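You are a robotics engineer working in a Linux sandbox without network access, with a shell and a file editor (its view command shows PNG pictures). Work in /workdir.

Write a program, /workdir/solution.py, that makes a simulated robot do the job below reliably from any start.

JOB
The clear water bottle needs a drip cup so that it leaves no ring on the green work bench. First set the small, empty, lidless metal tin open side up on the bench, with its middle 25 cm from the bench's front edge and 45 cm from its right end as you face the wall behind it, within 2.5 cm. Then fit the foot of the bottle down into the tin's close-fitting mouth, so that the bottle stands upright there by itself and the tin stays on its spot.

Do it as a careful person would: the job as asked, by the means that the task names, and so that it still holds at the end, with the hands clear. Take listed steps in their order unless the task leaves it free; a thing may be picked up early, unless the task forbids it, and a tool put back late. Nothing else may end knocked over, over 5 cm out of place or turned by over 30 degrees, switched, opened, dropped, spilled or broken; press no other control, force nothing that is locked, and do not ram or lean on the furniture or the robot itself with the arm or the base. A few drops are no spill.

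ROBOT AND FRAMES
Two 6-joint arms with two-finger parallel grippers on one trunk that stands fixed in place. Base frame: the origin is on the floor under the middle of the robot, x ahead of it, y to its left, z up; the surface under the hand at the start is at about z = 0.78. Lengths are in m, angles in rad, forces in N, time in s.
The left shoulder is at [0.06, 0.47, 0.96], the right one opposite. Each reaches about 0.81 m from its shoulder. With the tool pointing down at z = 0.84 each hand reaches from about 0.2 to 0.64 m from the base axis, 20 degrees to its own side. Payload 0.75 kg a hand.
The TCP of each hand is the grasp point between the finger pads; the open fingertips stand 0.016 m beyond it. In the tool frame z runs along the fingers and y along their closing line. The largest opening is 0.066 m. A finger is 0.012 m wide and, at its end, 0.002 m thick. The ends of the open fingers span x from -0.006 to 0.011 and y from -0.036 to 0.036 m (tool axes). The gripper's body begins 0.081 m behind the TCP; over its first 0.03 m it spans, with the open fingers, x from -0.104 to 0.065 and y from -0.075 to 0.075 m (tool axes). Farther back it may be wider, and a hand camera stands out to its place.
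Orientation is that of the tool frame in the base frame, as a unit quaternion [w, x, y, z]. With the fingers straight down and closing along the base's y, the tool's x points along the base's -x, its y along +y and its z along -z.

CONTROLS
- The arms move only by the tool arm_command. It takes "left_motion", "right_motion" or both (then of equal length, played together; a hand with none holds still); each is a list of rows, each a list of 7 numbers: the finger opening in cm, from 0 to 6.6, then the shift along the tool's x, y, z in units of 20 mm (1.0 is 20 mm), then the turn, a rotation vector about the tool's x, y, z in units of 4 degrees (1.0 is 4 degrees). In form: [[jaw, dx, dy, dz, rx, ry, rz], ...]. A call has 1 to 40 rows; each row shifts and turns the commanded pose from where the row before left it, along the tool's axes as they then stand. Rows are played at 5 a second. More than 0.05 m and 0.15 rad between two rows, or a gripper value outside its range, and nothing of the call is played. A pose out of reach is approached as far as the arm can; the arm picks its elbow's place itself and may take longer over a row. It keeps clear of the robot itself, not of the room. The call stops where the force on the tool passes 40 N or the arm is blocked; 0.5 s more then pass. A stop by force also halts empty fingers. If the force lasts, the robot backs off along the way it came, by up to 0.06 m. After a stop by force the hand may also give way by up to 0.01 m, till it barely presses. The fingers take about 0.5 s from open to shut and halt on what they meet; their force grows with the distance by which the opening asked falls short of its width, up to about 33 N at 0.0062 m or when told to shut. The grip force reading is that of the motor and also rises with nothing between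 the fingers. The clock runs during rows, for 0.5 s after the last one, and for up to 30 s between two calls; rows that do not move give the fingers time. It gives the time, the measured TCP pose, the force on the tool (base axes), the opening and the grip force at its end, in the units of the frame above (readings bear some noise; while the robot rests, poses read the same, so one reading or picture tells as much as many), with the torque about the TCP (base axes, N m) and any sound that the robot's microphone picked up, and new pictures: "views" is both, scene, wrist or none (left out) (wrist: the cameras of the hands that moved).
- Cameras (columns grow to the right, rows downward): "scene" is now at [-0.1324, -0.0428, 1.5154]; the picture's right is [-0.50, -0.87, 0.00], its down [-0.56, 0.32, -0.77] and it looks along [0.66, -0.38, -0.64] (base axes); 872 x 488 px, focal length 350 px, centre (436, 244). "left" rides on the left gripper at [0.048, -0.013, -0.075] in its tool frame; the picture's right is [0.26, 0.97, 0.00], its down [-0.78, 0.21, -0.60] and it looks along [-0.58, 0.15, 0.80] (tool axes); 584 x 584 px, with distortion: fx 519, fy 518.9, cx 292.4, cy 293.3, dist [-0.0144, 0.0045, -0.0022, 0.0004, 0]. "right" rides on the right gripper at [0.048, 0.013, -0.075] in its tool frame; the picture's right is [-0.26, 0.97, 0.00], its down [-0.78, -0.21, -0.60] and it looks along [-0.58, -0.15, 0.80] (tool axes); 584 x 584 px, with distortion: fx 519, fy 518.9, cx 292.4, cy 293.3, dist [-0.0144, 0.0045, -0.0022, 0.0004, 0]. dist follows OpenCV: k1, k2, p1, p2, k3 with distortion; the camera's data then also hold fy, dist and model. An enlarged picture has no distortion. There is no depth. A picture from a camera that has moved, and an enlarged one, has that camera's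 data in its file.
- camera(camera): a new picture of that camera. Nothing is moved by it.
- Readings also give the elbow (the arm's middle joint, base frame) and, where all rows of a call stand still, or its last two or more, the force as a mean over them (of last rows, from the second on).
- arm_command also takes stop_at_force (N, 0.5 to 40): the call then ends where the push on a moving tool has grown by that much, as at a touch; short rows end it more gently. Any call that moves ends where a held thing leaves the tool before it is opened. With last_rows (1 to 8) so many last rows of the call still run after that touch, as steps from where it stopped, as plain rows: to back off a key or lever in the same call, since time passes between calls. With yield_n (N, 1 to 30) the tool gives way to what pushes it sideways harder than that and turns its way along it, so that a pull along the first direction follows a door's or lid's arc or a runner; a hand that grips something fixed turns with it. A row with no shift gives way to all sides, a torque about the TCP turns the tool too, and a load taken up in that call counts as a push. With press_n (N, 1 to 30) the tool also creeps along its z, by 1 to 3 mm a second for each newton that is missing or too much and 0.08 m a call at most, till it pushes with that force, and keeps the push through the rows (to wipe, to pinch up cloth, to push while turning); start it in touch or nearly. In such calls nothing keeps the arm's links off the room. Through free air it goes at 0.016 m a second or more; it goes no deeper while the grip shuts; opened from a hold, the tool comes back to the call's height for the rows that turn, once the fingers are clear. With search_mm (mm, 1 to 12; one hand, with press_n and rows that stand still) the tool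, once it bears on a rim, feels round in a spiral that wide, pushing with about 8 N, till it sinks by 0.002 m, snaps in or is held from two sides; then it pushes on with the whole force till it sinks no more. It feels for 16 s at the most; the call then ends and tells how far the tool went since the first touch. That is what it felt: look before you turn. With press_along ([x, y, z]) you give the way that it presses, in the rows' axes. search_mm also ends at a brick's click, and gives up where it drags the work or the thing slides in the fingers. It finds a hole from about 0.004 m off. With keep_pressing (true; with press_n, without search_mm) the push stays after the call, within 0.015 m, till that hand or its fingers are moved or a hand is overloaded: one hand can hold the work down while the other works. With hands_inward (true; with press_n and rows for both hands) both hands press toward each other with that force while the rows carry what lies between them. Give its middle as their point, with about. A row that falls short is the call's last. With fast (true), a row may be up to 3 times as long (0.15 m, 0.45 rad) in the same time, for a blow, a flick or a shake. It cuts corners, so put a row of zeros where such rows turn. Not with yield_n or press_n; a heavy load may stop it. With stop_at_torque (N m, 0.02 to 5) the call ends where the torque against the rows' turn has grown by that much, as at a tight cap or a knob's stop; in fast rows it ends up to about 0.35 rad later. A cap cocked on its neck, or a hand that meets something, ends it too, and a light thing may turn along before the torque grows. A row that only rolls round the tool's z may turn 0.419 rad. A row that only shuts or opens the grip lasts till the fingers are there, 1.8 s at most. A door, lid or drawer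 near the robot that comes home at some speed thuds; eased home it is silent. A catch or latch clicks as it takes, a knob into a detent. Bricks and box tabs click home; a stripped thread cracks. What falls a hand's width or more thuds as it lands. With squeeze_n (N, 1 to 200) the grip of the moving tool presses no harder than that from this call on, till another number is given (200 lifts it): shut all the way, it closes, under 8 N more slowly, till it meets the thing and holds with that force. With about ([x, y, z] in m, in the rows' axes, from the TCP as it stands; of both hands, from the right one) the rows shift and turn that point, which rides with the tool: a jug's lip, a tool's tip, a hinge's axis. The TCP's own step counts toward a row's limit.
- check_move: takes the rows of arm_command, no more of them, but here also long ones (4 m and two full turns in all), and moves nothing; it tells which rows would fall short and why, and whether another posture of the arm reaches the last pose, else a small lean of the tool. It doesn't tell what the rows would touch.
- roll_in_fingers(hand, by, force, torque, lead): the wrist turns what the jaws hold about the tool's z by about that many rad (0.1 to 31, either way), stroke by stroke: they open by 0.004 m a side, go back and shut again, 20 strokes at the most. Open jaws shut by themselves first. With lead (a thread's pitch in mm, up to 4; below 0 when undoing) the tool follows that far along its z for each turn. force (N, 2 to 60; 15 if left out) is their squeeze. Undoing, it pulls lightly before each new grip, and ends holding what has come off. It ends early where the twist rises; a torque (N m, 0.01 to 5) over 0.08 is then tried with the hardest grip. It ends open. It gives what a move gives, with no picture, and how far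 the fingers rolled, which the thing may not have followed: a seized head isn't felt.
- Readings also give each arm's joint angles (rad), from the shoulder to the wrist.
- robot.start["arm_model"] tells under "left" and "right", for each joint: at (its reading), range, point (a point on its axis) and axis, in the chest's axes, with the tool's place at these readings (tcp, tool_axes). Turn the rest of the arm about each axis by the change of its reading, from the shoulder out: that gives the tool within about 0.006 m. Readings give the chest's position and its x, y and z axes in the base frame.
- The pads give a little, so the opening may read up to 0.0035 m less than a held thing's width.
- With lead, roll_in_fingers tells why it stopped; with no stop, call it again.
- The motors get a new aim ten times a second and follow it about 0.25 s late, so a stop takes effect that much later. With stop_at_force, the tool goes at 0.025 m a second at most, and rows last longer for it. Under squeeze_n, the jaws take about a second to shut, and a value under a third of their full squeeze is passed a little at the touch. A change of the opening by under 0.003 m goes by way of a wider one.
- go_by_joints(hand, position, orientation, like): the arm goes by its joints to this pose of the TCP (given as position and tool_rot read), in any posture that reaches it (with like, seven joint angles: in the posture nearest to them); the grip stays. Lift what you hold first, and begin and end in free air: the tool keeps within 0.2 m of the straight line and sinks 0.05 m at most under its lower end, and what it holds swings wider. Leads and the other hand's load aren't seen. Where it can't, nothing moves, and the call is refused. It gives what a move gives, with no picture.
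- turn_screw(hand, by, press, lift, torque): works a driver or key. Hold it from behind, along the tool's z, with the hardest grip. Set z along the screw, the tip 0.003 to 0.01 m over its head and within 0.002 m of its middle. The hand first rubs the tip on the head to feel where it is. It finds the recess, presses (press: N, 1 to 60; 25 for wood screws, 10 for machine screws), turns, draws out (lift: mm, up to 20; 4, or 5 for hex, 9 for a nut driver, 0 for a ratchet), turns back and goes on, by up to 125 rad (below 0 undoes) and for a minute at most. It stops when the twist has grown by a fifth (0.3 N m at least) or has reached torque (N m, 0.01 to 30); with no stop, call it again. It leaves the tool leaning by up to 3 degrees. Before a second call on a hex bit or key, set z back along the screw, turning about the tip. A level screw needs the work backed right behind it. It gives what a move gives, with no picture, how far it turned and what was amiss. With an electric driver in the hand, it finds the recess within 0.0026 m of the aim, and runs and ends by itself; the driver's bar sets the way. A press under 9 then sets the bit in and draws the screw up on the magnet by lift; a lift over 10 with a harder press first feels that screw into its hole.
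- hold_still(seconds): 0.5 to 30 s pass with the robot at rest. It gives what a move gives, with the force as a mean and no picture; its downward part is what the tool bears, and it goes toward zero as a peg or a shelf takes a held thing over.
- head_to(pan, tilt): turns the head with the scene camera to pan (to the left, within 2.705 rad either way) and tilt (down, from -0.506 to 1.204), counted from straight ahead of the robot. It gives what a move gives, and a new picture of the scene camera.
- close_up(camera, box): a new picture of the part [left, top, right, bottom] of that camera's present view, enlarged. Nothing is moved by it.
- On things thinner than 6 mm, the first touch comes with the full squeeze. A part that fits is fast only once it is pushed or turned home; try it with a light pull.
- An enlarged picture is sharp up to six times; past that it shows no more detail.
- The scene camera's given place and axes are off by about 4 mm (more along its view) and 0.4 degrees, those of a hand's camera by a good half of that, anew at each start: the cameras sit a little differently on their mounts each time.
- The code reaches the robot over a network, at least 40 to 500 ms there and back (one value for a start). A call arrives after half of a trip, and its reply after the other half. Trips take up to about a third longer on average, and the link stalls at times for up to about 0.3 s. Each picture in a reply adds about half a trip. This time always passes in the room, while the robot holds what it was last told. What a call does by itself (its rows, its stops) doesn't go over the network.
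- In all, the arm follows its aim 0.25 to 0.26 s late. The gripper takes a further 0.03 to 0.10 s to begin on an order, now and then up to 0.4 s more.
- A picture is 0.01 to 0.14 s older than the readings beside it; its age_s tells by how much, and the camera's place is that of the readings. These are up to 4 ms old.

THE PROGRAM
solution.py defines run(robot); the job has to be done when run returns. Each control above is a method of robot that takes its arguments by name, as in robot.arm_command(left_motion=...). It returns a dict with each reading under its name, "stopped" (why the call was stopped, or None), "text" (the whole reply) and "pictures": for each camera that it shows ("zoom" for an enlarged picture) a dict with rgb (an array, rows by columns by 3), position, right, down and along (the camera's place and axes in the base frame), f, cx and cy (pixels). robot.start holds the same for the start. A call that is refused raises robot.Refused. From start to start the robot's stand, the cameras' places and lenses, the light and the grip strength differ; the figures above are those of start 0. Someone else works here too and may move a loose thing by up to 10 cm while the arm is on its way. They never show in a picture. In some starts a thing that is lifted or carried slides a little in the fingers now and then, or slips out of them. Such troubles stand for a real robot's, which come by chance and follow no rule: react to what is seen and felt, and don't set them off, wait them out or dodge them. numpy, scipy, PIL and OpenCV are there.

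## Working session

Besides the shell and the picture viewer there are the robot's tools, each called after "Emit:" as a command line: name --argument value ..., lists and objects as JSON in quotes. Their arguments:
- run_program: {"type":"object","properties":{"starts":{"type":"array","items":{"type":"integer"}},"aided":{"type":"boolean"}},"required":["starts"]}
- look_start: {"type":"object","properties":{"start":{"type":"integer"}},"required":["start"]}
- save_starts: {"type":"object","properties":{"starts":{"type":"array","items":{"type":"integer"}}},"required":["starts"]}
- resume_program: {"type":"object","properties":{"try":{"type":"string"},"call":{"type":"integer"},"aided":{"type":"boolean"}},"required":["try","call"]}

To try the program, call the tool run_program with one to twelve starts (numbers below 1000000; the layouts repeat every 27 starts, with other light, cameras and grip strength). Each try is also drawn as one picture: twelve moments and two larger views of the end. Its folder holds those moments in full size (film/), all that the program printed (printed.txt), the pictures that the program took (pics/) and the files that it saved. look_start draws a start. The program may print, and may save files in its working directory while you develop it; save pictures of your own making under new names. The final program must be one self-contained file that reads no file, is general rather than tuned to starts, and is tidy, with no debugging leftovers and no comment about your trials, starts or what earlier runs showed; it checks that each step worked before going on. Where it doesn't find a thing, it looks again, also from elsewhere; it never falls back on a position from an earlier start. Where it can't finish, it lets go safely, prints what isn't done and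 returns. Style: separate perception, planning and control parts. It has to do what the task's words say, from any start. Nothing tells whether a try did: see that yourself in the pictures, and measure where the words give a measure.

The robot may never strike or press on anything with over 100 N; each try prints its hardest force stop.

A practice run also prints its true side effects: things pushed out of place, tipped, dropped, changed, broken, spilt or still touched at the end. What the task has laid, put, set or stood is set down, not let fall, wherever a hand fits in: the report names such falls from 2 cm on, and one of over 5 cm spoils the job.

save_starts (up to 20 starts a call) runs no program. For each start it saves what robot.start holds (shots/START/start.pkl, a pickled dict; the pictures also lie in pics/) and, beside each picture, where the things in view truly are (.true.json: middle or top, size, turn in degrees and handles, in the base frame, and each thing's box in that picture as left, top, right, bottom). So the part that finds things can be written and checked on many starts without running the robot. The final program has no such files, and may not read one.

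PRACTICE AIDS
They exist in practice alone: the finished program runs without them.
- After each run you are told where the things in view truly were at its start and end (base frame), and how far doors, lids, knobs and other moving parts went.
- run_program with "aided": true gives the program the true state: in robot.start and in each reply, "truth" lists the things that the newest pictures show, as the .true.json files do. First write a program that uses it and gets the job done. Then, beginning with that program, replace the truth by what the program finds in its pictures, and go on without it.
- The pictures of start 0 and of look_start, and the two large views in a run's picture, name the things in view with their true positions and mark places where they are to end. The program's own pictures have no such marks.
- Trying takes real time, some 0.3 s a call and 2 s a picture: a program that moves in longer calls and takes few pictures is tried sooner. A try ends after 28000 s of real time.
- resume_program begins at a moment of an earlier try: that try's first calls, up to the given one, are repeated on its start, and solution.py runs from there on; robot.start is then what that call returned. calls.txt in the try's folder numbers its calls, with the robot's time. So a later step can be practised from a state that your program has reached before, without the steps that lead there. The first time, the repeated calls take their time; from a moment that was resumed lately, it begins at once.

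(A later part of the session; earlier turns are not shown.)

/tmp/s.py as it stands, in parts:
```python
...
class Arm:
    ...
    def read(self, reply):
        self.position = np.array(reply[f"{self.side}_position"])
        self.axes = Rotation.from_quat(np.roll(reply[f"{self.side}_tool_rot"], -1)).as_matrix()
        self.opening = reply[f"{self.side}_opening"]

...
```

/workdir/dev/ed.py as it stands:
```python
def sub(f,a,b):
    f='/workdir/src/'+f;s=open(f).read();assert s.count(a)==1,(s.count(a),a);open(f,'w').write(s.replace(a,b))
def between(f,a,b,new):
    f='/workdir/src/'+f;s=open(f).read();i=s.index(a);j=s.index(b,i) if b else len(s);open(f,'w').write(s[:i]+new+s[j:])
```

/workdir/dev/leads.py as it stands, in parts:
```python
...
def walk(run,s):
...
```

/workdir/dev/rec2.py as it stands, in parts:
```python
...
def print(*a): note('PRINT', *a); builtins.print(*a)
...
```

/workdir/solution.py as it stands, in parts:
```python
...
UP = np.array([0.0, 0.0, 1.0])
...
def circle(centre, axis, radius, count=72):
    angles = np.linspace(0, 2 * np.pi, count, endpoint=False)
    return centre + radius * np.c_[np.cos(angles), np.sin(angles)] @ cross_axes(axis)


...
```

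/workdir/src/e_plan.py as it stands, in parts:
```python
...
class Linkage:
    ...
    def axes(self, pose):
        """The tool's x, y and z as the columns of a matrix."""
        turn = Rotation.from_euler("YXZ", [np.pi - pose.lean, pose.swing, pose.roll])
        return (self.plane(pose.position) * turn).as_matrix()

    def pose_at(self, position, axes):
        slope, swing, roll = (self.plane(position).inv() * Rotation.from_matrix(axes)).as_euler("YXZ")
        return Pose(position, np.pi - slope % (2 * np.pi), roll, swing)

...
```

```bash
cd /workdir && cat src/*.py > /tmp/s.py && python3 - <<'E'
import ast,re,collections
s=open('/tmp/s.py').read();t=ast.parse(s)
names=collections.Counter(re.findall(r'\b\w+\b',re.sub(r'""".*?"""|#[^\n]*','',s,flags=re.S)))
for n in ast.walk(t):
    ds=[]
    if isinstance(n,(ast.FunctionDef,ast.ClassDef)): ds=[n.name]
    elif isinstance(n,(ast.Import,ast.ImportFrom)): ds=[a.asname or a.name for a in n.names]
    elif isinstance(n,ast.Name) and isinstance(n.ctx,ast.Store): ds=[n.id]
    elif isinstance(n,ast.arg): ds=[n.arg]
    for d in ds:
        if names[d]<2: print('unused',d)
    if isinstance(n,ast.FunctionDef):
        loads={x.id for x in ast.walk(n) if isinstance(x,ast.Name) and isinstance(x.ctx,ast.Load)}
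        for x in ast.walk(n):
            v=x.id if isinstance(x,ast.Name) and isinstance(x.ctx,ast.Store) else x.arg if isinstance(x,ast.arg) else None
            if v and v not in loads and v not in('_','self'): print('unused local',n.name,v)
ls=s.split('\n')
for i,l in enumerate(ls):
    if len(l)>120: print('long',i+1,len(l),l.strip()[:150])
    if l.startswith('# -----'): print(i+1,[x=='' for x in ls[i-3:i]],l[60:])
print([s[:m.start()].count('\n') for m in re.finditer(r'\n\n\n\n',s)],len(ls))
E
```

```text
unused run
38 [False, True, True] ------ geometry
135 [False, True, True] ------ perception: the bench
210 [False, False, True] ------ perception: the tin
326 [False, False, True] ------ perception: the bottle
526 [False, True, True] ------ perception: the fingers
551 [False, False, True] ------ planning
long 623 121 position = self.shoulder + upper.apply(self.upper * UP) + fore.apply(self.fore * UP) + hand.apply(self.hand * UP)
731 [False, False, True] ------ control
long 892 124 arm.told = (arm.position if unplaced else poses[-1].position, arm.axes if unturned else arm.linkage.axes(poses[-1]))
935 [True, True, True] ------ looking
1051 [False, True, True] ------ the job
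long 1210 121 places = [near] + [place for distance in np.arange(0.04, 0.26, 0.04) for place in circle(near, UP, distance, 24)]
[300, 930] 1332
```

```bash
cd /workdir && python3 - <<'E'
exec(open('dev/ed.py').read())
sub('e_plan.py','''        position = self.shoulder + upper.apply(self.upper * UP) + fore.apply(self.fore * UP) + hand.apply(self.hand * UP)
        return self.pose_at(position, hand.as_matrix())''','''        wrist = self.shoulder + upper.apply(self.upper * UP) + fore.apply(self.fore * UP)
        return self.pose_at(wrist + hand.apply(self.hand * UP), hand.as_matrix())''')
sub('f_ctl.py','''        arm.told = (arm.position if unplaced else poses[-1].position, arm.axes if unturned else arm.linkage.axes(poses[-1]))''','''        arm.told = (arm.position if unplaced else poses[-1].position,
                    arm.axes if unturned else arm.linkage.axes(poses[-1]))''')
sub('h_job.py','''        places = [near] + [place for distance in np.arange(0.04, 0.26, 0.04) for place in circle(near, UP, distance, 24)]
''','''        places = np.vstack([near] + [circle(near, UP, distance, 24) for distance in np.arange(0.04, 0.26, 0.04)])
''')
import glob,re
for i,f in enumerate(sorted(glob.glob('src/*.py'))):
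    s=re.sub(r'\n{4,}','\n\n\n',open(f).read().strip('\n'))
    open(f,'w').write(('\n\n' if i else '')+s+'\n')
E
cat src/*.py > solution.py && python3 -c "import solution" && cp solution.py keep/v4.py && grep -n "#" solution.py | grep -v "# -----" | cut -c1-150; awk 'length>120' solution.py | wc -l; grep -n -i -E "truth|open\(|pickle|imwrite" solution.py
```

```text
17:# The job's measures (m).
23:# The shapes of the two things (m).
140:# The green face ends this far (m) inside the top's rounded edges.
329:# The bottle's two convex parts, each as (radius, height above the foot).
334:# One part in one view: the image in which it stands out, and how many outline points between which heights count.
529:# The line that bounds one open finger in its hand's camera, in the tool's frame.
737:# How far (rad) each joint's command has to lie off it, for weight and friction, to turn it down and to turn it up.
739:# How far (rad) each joint may miss its place by chance.
741:# The joints' stiffness (N m per rad of lead).
941:# How far (rad) the head's and a hand's camera may be turned from their readings.
1057:# Openings (m) between which the shut fingers hold the tin's wall, the cap and the bottle's body.
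1059:# How far from the spot the tin may be before and after the bottle goes in; both well within the tolerance.
1062:# How deep (m) the foot is in the tin when it cannot fall out, and when it is home.
1121:    # The tin.
1160:    # The bottle.
0
```

Emit:
run_program --starts '[101,202,303,404,505,606,707,808,909,1010,1111,1212]'

```text
start 101: the program ran to its end; ended at 174 s after 112 calls; force stops 0; side effects: none; picture: runs/046_start101/film.png
truly, at the start (base frame, m): used-up polish tin middle [0.45, 0.13, 0.789], turned -90.0 degrees; green work bench top [0.49, 0.37, 0.78], turned -90.0 degrees; water bottle middle [0.53, -0.15, 0.886], turned -90.0 degrees; lid middle [0.53, -0.15, 0.99], turned -90.0 degrees; right bench drawer middle [0.406, -0.137, 0.662], slid to 0.0 (shut 0.0, open 0.33)
truly, at the end (base frame, m): used-up polish tin middle [0.46, -0.028, 0.789], turned -111.0 degrees; green work bench top [0.49, 0.37, 0.78], turned -90.0 degrees; water bottle middle [0.46, -0.028, 0.89], turned -81.0 degrees
truly, parts that move: right bench drawer slides from 0 (shut) to 330 (open) mm: 0 at the start, 0 to 0 on the way, 0 at the end; left small cupboard door turns from 0 (shut) to 112 (open) degrees: 0 at the start, 0 to 0 on the way, 0 at the end; right small cupboard door turns from 0 (shut) to 112 (open) degrees: 0 at the start, 0 to 0 on the way, 0 at the end; middle bench drawer slides from 0 (shut) to 330 (open) mm: 0 at the start, 0 to 0 on the way, 0 at the end
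Looking again: the tin is not where it was.
The bottle's foot is 14 mm deep in the tin.
Done: the bottle stands in the tin, 23.5 cm from the front edge and 45.0 cm from the right end.

start 202: the program ran to its end; ended at 140 s after 99 calls; force stops 0; side effects: none; picture: runs/046_start202/film.png
truly, at the start (base frame, m): used-up polish tin middle [0.45, 0.18, 0.789], turned -90.0 degrees; green work bench top [0.49, 0.42, 0.78], turned -90.0 degrees; water bottle middle [0.53, -0.1, 0.886], turned -90.0 degrees; lid middle [0.53, -0.1, 0.99], turned -90.0 degrees; right bench drawer middle [0.406, -0.087, 0.662], slid to 0.0 (shut 0.0, open 0.33); sole brush middle [0.55, -0.28, 0.797], turned -70.0 degrees; left small cupboard door middle [0.774, 0.259, 1.002], turned to 0.0 degrees (shut 0.0, open 112.0); middle bench drawer middle [0.406, 0.42, 0.662], slid to 0.0 (shut 0.0, open 0.33); right small cupboard door middle [0.774, -0.019, 1.002], turned to 0.0 degrees (shut 0.0, open 112.0)
truly, at the end (base frame, m): used-up polish tin middle [0.471, 0.023, 0.789], turned -103.0 degrees; green work bench top [0.49, 0.42, 0.78], turned -90.0 degrees; water bottle middle [0.471, 0.023, 0.89], turned -79.0 degrees
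truly, parts that move: right bench drawer slides from 0 (shut) to 330 (open) mm: 0 at the start, 0 to 0 on the way, 0 at the end; left small cupboard door turns from 0 (shut) to 112 (open) degrees: 0 at the start, 0 to 0 on the way, 0 at the end; middle bench drawer slides from 0 (shut) to 330 (open) mm: 0 at the start, 0 to 0 on the way, 0 at the end; right small cupboard door turns from 0 (shut) to 112 (open) degrees: 0 at the start, 0 to 0 on the way, 0 at the end
Looking again: the tin is not where it was.
The bottle's foot is 14 mm deep in the tin.
Done: the bottle stands in the tin, 24.7 cm from the front edge and 45.1 cm from the right end.

start 303: the program ran to its end; ended at 161 s after 97 calls; force stops 0; side effects: none; picture: runs/046_start303/film.png
truly, at the start (base frame, m): used-up polish tin middle [0.45, 0.08, 0.789], turned -90.0 degrees; green work bench top [0.49, 0.32, 0.78], turned -90.0 degrees; water bottle middle [0.53, -0.2, 0.886], turned -90.0 degrees; lid middle [0.53, -0.2, 0.99], turned -90.0 degrees; right bench drawer middle [0.406, -0.187, 0.662], slid to 0.0 (shut 0.0, open 0.33); sole brush middle [0.55, -0.38, 0.797], turned -70.0 degrees; left small cupboard door middle [0.774, 0.159, 1.002], turned to 0.0 degrees (shut 0.0, open 112.0); middle bench drawer middle [0.406, 0.32, 0.662], slid to 0.0 (shut 0.0, open 0.33)
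truly, at the end (base frame, m): used-up polish tin middle [0.464, -0.081, 0.789], turned -103.0 degrees; green work bench top [0.49, 0.32, 0.78], turned -90.0 degrees; water bottle middle [0.464, -0.081, 0.89], turned -78.0 degrees
truly, parts that move: right bench drawer slides from 0 (shut) to 330 (open) mm: 0 at the start, 0 to 0 on the way, 0 at the end; left small cupboard door turns from 0 (shut) to 112 (open) degrees: 0 at the start, 0 to 0 on the way, 0 at the end; middle bench drawer slides from 0 (shut) to 330 (open) mm: 0 at the start, 0 to 0 on the way, 0 at the end; right small cupboard door turns from 0 (shut) to 112 (open) degrees: 0 at the start, 0 to 0 on the way, 0 at the end
The bottle's foot is 14 mm deep in the tin.
Done: the bottle stands in the tin, 24.1 cm from the front edge and 44.9 cm from the right end.

start 404: the program ran to its end; ended at 129 s after 90 calls; force stops 0; side effects: none; picture: runs/046_start404/film.png
truly, at the start (base frame, m): used-up polish tin middle [0.45, 0.13, 0.789], turned -90.0 degrees; green work bench top [0.49, 0.37, 0.78], turned -90.0 degrees; water bottle middle [0.53, -0.15, 0.886], turned -90.0 degrees; right bench drawer middle [0.406, -0.137, 0.662], slid to 0.0 (shut 0.0, open 0.33); sole brush middle [0.55, -0.33, 0.797], turned -70.0 degrees; right small cupboard door middle [0.774, -0.069, 1.002], turned to 0.0 degrees (shut 0.0, open 112.0)
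truly, at the end (base frame, m): used-up polish tin middle [0.463, -0.028, 0.789], turned -102.0 degrees; green work bench top [0.49, 0.37, 0.78], turned -90.0 degrees; water bottle middle [0.463, -0.028, 0.89], turned -77.0 degrees
truly, parts that move: right bench drawer slides from 0 (shut) to 330 (open) mm: 0 at the start, 0 to 0 on the way, 0 at the end; right small cupboard door turns from 0 (shut) to 112 (open) degrees: 0 at the start, 0 to 0 on the way, 0 at the end; left small cupboard door turns from 0 (shut) to 112 (open) degrees: 0 at the start, 0 to 0 on the way, 0 at the end; middle bench drawer slides from 0 (shut) to 330 (open) mm: 0 at the start, 0 to 0 on the way, 0 at the end
The bottle's foot is 14 mm deep in the tin.
Done: the bottle stands in the tin, 23.9 cm from the front edge and 44.9 cm from the right end.

start 505: the program ran to its end; ended at 131 s after 86 calls; force stops 1, the hardest at 40 N; side effects: none; picture: runs/046_start505/film.png
truly, at the start (base frame, m): used-up polish tin middle [0.45, 0.18, 0.789], turned -90.0 degrees; green work bench top [0.49, 0.42, 0.78], turned -90.0 degrees; water bottle middle [0.53, -0.1, 0.886], turned -90.0 degrees; lid middle [0.53, -0.1, 0.99], turned -90.0 degrees; right bench drawer middle [0.406, -0.087, 0.662], slid to 0.0 (shut 0.0, open 0.33); left small cupboard door middle [0.774, 0.259, 1.002], turned to 0.0 degrees (shut 0.0, open 112.0); sole brush middle [0.55, -0.28, 0.797], turned -70.0 degrees; middle bench drawer middle [0.406, 0.42, 0.662], slid to 0.0 (shut 0.0, open 0.33); olive duster middle [0.606, 0.534, 0.793], its own corners [[0.668, 0.596, 0.781], [0.55, 0.575, 0.782], [0.549, 0.504, 0.782], [0.67, 0.498, 0.782]], 36% lying open
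truly, at the end (base frame, m): used-up polish tin middle [0.472, 0.022, 0.789], turned -101.0 degrees; green work bench top [0.49, 0.42, 0.78], turned -90.0 degrees; water bottle middle [0.472, 0.021, 0.89], turned -79.0 degrees
truly, parts that move: right bench drawer slides from 0 (shut) to 330 (open) mm: 0 at the start, 0 to 0 on the way, 0 at the end; left small cupboard door turns from 0 (shut) to 112 (open) degrees: 0 at the start, 0 to 0 on the way, 0 at the end; middle bench drawer slides from 0 (shut) to 330 (open) mm: 0 at the start, 0 to 0 on the way, 0 at the end; right small cupboard door turns from 0 (shut) to 112 (open) degrees: 0 at the start, 0 to 0 on the way, 0 at the end
While pressing, an arm stopped in row 4 (left hand): the force on the tool passed its limit at 40 N (the readings are from after the stop); the commanded pose is now the measured one.
The bottle's foot is 14 mm deep in the tin.
Done: the bottle stands in the tin, 24.8 cm from the front edge and 44.9 cm from the right end.

start 606: the program ran to its end; ended at 149 s after 89 calls; force stops 0; side effects: none; picture: runs/046_start606/film.png
truly, at the start (base frame, m): used-up polish tin middle [0.45, 0.08, 0.789], turned -90.0 degrees; green work bench top [0.49, 0.32, 0.78], turned -90.0 degrees; water bottle middle [0.53, -0.2, 0.886], turned -90.0 degrees; lid middle [0.53, -0.2, 0.99], turned -90.0 degrees; sole brush middle [0.55, -0.38, 0.797], turned -70.0 degrees; right bench drawer middle [0.406, -0.187, 0.662], slid to 0.0 (shut 0.0, open 0.33); right small cupboard door middle [0.774, -0.119, 1.002], turned to 0.0 degrees (shut 0.0, open 112.0); middle bench drawer middle [0.406, 0.32, 0.662], slid to 0.0 (shut 0.0, open 0.33)
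truly, at the end (base frame, m): used-up polish tin middle [0.462, -0.079, 0.789], turned -102.0 degrees; green work bench top [0.49, 0.32, 0.78], turned -90.0 degrees; water bottle middle [0.462, -0.079, 0.89], turned -76.0 degrees
truly, parts that move: right bench drawer slides from 0 (shut) to 330 (open) mm: 0 at the start, 0 to 0 on the way, 0 at the end; right small cupboard door turns from 0 (shut) to 112 (open) degrees: 0 at the start, 0 to 0 on the way, 0 at the end; middle bench drawer slides from 0 (shut) to 330 (open) mm: 0 at the start, 0 to 0 on the way, 0 at the end; left small cupboard door turns from 0 (shut) to 112 (open) degrees: 0 at the start, 0 to 0 on the way, 0 at the end
The bottle's foot is 14 mm deep in the tin.
Done: the bottle stands in the tin, 23.9 cm from the front edge and 44.8 cm from the right end.

start 707: the program ran to its end; ended at 187 s after 108 calls; force stops 0; side effects: none; picture: runs/046_start707/film.png
truly, at the start (base frame, m): used-up polish tin middle [0.45, 0.13, 0.789], turned -90.0 degrees; green work bench top [0.49, 0.37, 0.78], turned -90.0 degrees; water bottle middle [0.53, -0.15, 0.886], turned -90.0 degrees; lid middle [0.53, -0.15, 0.99], turned -90.0 degrees; right bench drawer middle [0.406, -0.137, 0.662], slid to 0.0 (shut 0.0, open 0.33); middle bench drawer middle [0.406, 0.37, 0.662], slid to 0.0 (shut 0.0, open 0.33); left small cupboard door middle [0.774, 0.209, 1.002], turned to 0.0 degrees (shut 0.0, open 112.0); sole brush middle [0.55, -0.33, 0.797], turned -70.0 degrees
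truly, at the end (base frame, m): used-up polish tin middle [0.465, -0.03, 0.789], turned -113.0 degrees; green work bench top [0.49, 0.37, 0.78], turned -90.0 degrees; water bottle middle [0.464, -0.031, 0.89], turned -82.0 degrees
truly, parts that move: right bench drawer slides from 0 (shut) to 330 (open) mm: 0 at the start, 0 to 0 on the way, 0 at the end; middle bench drawer slides from 0 (shut) to 330 (open) mm: 0 at the start, 0 to 0 on the way, 0 at the end; left small cupboard door turns from 0 (shut) to 112 (open) degrees: 0 at the start, 0 to 0 on the way, 0 at the end; right small cupboard door turns from 0 (shut) to 112 (open) degrees: 0 at the start, 0 to 0 on the way, 0 at the end
Looking again: the tin is not under the fingers.
The bottle's foot is 14 mm deep in the tin.
Done: the bottle stands in the tin, 24.0 cm from the front edge and 44.7 cm from the right end.

start 808: the program ran to its end; ended at 170 s after 116 calls; force stops 0; side effects: none; picture: runs/046_start808/film.png
truly, at the start (base frame, m): used-up polish tin middle [0.45, 0.13, 0.789], turned -90.0 degrees; green work bench top [0.49, 0.37, 0.78], turned -90.0 degrees; water bottle middle [0.53, -0.15, 0.886], turned -90.0 degrees; right bench drawer middle [0.406, -0.137, 0.662], slid to 0.0 (shut 0.0, open 0.33); sole brush middle [0.55, -0.33, 0.797], turned -70.0 degrees; right small cupboard door middle [0.774, -0.069, 1.002], turned to 0.0 degrees (shut 0.0, open 112.0)
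truly, at the end (base frame, m): used-up polish tin middle [0.457, -0.027, 0.789], turned -102.0 degrees; green work bench top [0.49, 0.37, 0.78], turned -90.0 degrees; water bottle middle [0.456, -0.029, 0.891], turned -73.0 degrees
truly, parts that move: right bench drawer slides from 0 (shut) to 330 (open) mm: 0 at the start, 0 to 0 on the way, 0 at the end; right small cupboard door turns from 0 (shut) to 112 (open) degrees: 0 at the start, 0 to 0 on the way, 0 at the end; left small cupboard door turns from 0 (shut) to 112 (open) degrees: 0 at the start, 0 to 0 on the way, 0 at the end; middle bench drawer slides from 0 (shut) to 330 (open) mm: 0 at the start, 0 to 0 on the way, 0 at the end
The bottle's foot is 12 mm deep in the tin.
Done: the bottle stands in the tin, 23.3 cm from the front edge and 45.2 cm from the right end.

start 909: the program ran to its end; ended at 145 s after 92 calls; force stops 0; side effects: none; picture: runs/046_start909/film.png
truly, at the start (base frame, m): used-up polish tin middle [0.45, 0.08, 0.789], turned -90.0 degrees; green work bench top [0.49, 0.32, 0.78], turned -90.0 degrees; water bottle middle [0.53, -0.2, 0.886], turned -90.0 degrees; lid middle [0.53, -0.2, 0.99], turned -90.0 degrees; middle bench drawer middle [0.406, 0.32, 0.662], slid to 0.0 (shut 0.0, open 0.33); left small cupboard door middle [0.774, 0.159, 1.002], turned to 0.0 degrees (shut 0.0, open 112.0); sole brush middle [0.55, -0.38, 0.797], turned -70.0 degrees
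truly, at the end (base frame, m): used-up polish tin middle [0.471, -0.078, 0.789], turned -106.0 degrees; green work bench top [0.49, 0.32, 0.78], turned -90.0 degrees; water bottle middle [0.469, -0.078, 0.891], turned -78.0 degrees
truly, parts that move: middle bench drawer slides from 0 (shut) to 330 (open) mm: 0 at the start, 0 to 0 on the way, 0 at the end; left small cupboard door turns from 0 (shut) to 112 (open) degrees: 0 at the start, 0 to 0 on the way, 0 at the end; right small cupboard door turns from 0 (shut) to 112 (open) degrees: 0 at the start, 0 to 0 on the way, 0 at the end; right bench drawer slides from 0 (shut) to 330 (open) mm: 0 at the start, 0 to 0 on the way, 0 at the end
The bottle's foot is 14 mm deep in the tin.
Done: the bottle stands in the tin, 24.6 cm from the front edge and 44.7 cm from the right end.

start 1010: the program ran to its end; ended at 155 s after 95 calls; force stops 0; side effects: none; picture: runs/046_start1010/film.png
truly, at the start (base frame, m): used-up polish tin middle [0.45, 0.13, 0.789], turned -90.0 degrees; green work bench top [0.49, 0.37, 0.78], turned -90.0 degrees; water bottle middle [0.53, -0.15, 0.886], turned -90.0 degrees; lid middle [0.53, -0.15, 0.99], turned -90.0 degrees; right bench drawer middle [0.406, -0.137, 0.662], slid to 0.0 (shut 0.0, open 0.33); sole brush middle [0.55, -0.33, 0.797], turned -70.0 degrees; middle bench drawer middle [0.406, 0.37, 0.662], slid to 0.0 (shut 0.0, open 0.33); left small cupboard door middle [0.774, 0.209, 1.002], turned to 0.0 degrees (shut 0.0, open 112.0)
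truly, at the end (base frame, m): used-up polish tin middle [0.466, -0.025, 0.789], turned -102.0 degrees; green work bench top [0.49, 0.37, 0.78], turned -90.0 degrees; water bottle middle [0.466, -0.025, 0.89], turned -76.0 degrees
truly, parts that move: right bench drawer slides from 0 (shut) to 330 (open) mm: 0 at the start, 0 to 0 on the way, 0 at the end; middle bench drawer slides from 0 (shut) to 330 (open) mm: 0 at the start, 0 to 0 on the way, 0 at the end; left small cupboard door turns from 0 (shut) to 112 (open) degrees: 0 at the start, 0 to 0 on the way, 0 at the end; right small cupboard door turns from 0 (shut) to 112 (open) degrees: 0 at the start, 0 to 0 on the way, 0 at the end
The bottle's foot is 14 mm deep in the tin.
Done: the bottle stands in the tin, 24.3 cm from the front edge and 45.2 cm from the right end.

start 1111: the program ran to its end; ended at 144 s after 91 calls; force stops 0; side effects: none; picture: runs/046_start1111/film.png
truly, at the start (base frame, m): used-up polish tin middle [0.45, 0.18, 0.789], turned -90.0 degrees; green work bench top [0.49, 0.42, 0.78], turned -90.0 degrees; water bottle middle [0.53, -0.1, 0.886], turned -90.0 degrees; lid middle [0.53, -0.1, 0.99], turned -90.0 degrees; right bench drawer middle [0.406, -0.087, 0.662], slid to 0.0 (shut 0.0, open 0.33); sole brush middle [0.55, -0.28, 0.797], turned -70.0 degrees; right small cupboard door middle [0.774, -0.019, 1.002], turned to 0.0 degrees (shut 0.0, open 112.0)
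truly, at the end (base frame, m): used-up polish tin middle [0.462, 0.022, 0.789], turned -99.0 degrees; green work bench top [0.49, 0.42, 0.78], turned -90.0 degrees; water bottle middle [0.462, 0.022, 0.89], turned -76.0 degrees
truly, parts that move: right bench drawer slides from 0 (shut) to 330 (open) mm: 0 at the start, 0 to 0 on the way, 0 at the end; right small cupboard door turns from 0 (shut) to 112 (open) degrees: 0 at the start, 0 to 0 on the way, 0 at the end; left small cupboard door turns from 0 (shut) to 112 (open) degrees: 0 at the start, 0 to 0 on the way, 0 at the end; middle bench drawer slides from 0 (shut) to 330 (open) mm: 0 at the start, 0 to 0 on the way, 0 at the end
The bottle's foot is 14 mm deep in the tin.
Done: the bottle stands in the tin, 23.8 cm from the front edge and 44.9 cm from the right end.

start 1212: the program ran to its end; ended at 173 s after 109 calls; force stops 0; side effects: none; picture: runs/046_start1212/film.png
truly, at the start (base frame, m): used-up polish tin middle [0.45, 0.13, 0.789], turned -90.0 degrees; green work bench top [0.49, 0.37, 0.78], turned -90.0 degrees; water bottle middle [0.53, -0.15, 0.886], turned -90.0 degrees; lid middle [0.53, -0.15, 0.99], turned -90.0 degrees; right bench drawer middle [0.406, -0.137, 0.662], slid to 0.0 (shut 0.0, open 0.33); sole brush middle [0.55, -0.33, 0.797], turned -70.0 degrees; right small cupboard door middle [0.774, -0.069, 1.002], turned to 0.0 degrees (shut 0.0, open 112.0)
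truly, at the end (base frame, m): used-up polish tin middle [0.464, -0.028, 0.789], turned -122.0 degrees; green work bench top [0.49, 0.37, 0.78], turned -90.0 degrees; water bottle middle [0.462, -0.029, 0.891], turned -77.0 degrees
truly, parts that move: right bench drawer slides from 0 (shut) to 330 (open) mm: 0 at the start, 0 to 0 on the way, 0 at the end; right small cupboard door turns from 0 (shut) to 112 (open) degrees: 0 at the start, 0 to 0 on the way, 0 at the end; left small cupboard door turns from 0 (shut) to 112 (open) degrees: 0 at the start, 0 to 0 on the way, 0 at the end; middle bench drawer slides from 0 (shut) to 330 (open) mm: 0 at the start, 0 to 0 on the way, 0 at the end
Looking again: the tin is not where it was.
The bottle's foot is 13 mm deep in the tin.
Done: the bottle stands in the tin, 23.9 cm from the front edge and 45.0 cm from the right end.
```

View /workdir/runs/046_start505/film.png

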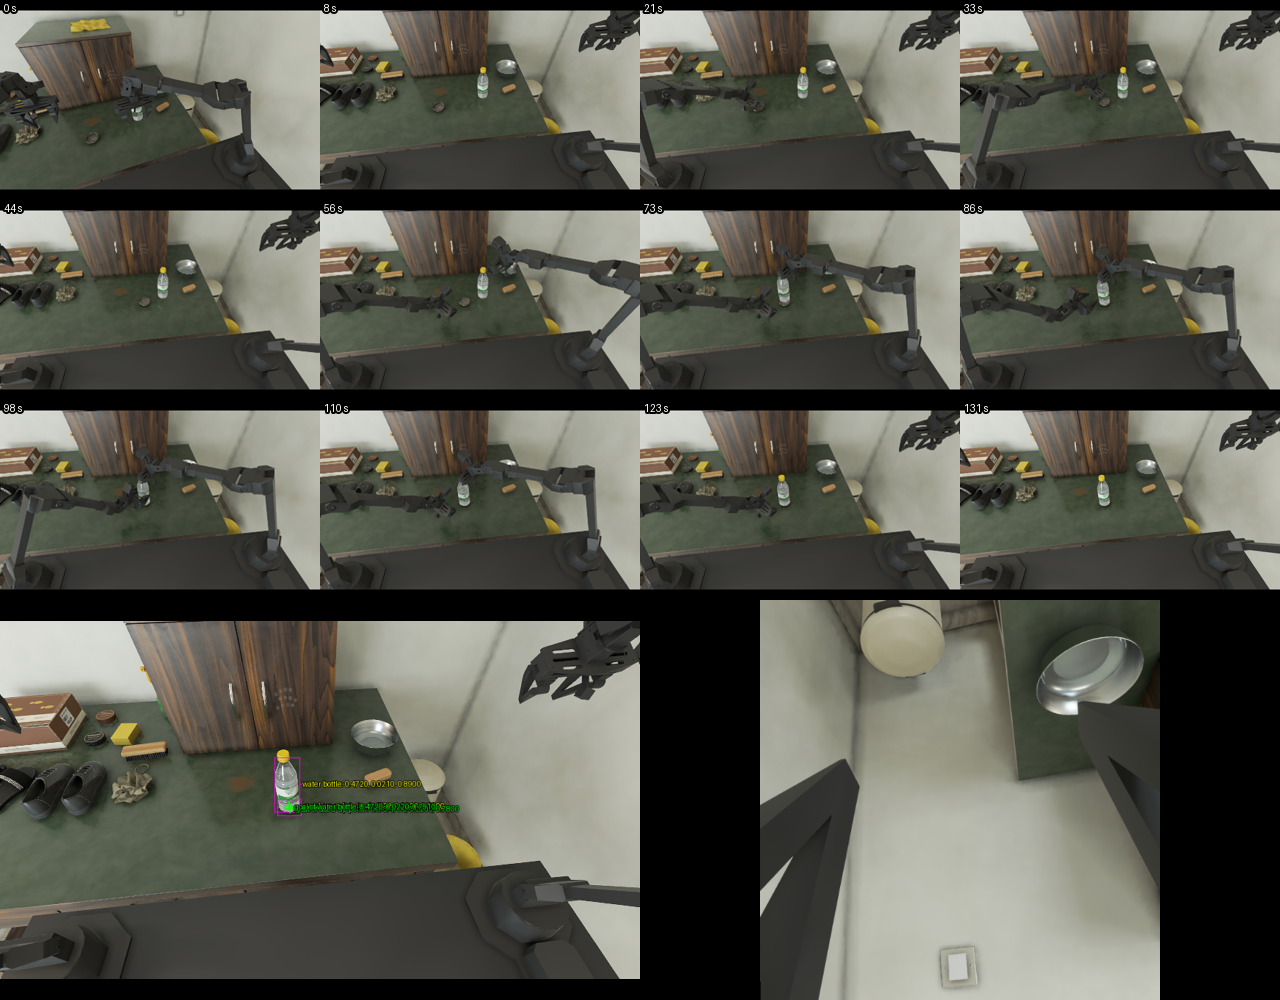

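```bash
cd /workdir && cat > dev/ends.py <<'E'
import glob,sys,cv2,numpy as np
ims=[]
for d in sorted(glob.glob(f'/workdir/runs/{sys.argv[1]}_*'),key=lambda s:int(s.split('start')[1])):
    f=sorted(glob.glob(d+'/pics/*.png'))[-1];im=cv2.imread(f);h,w=im.shape[:2]
    im=cv2.resize(im[:,w//2-150:w//2+150],(200,325),interpolation=cv2.INTER_AREA);cv2.putText(im,d.split('start')[1],(4,18),0,.55,(0,0,255),2);ims.append(im)
while len(ims)%6: ims.append(0*ims[0])
cv2.imwrite('/workdir/my/ends.png',np.vstack([np.hstack(ims[k:k+6]) for k in range(0,len(ims),6)]))
E
python3 dev/ends.py 046; ls runs/046_start505; grep -v -E "^[0-9]+ [0-9.]+ s [a-z_]+$" runs/046_start505/calls.txt | head -5
```

```text
calls.txt
film
film.png
pics
printed.txt
solution.py
```

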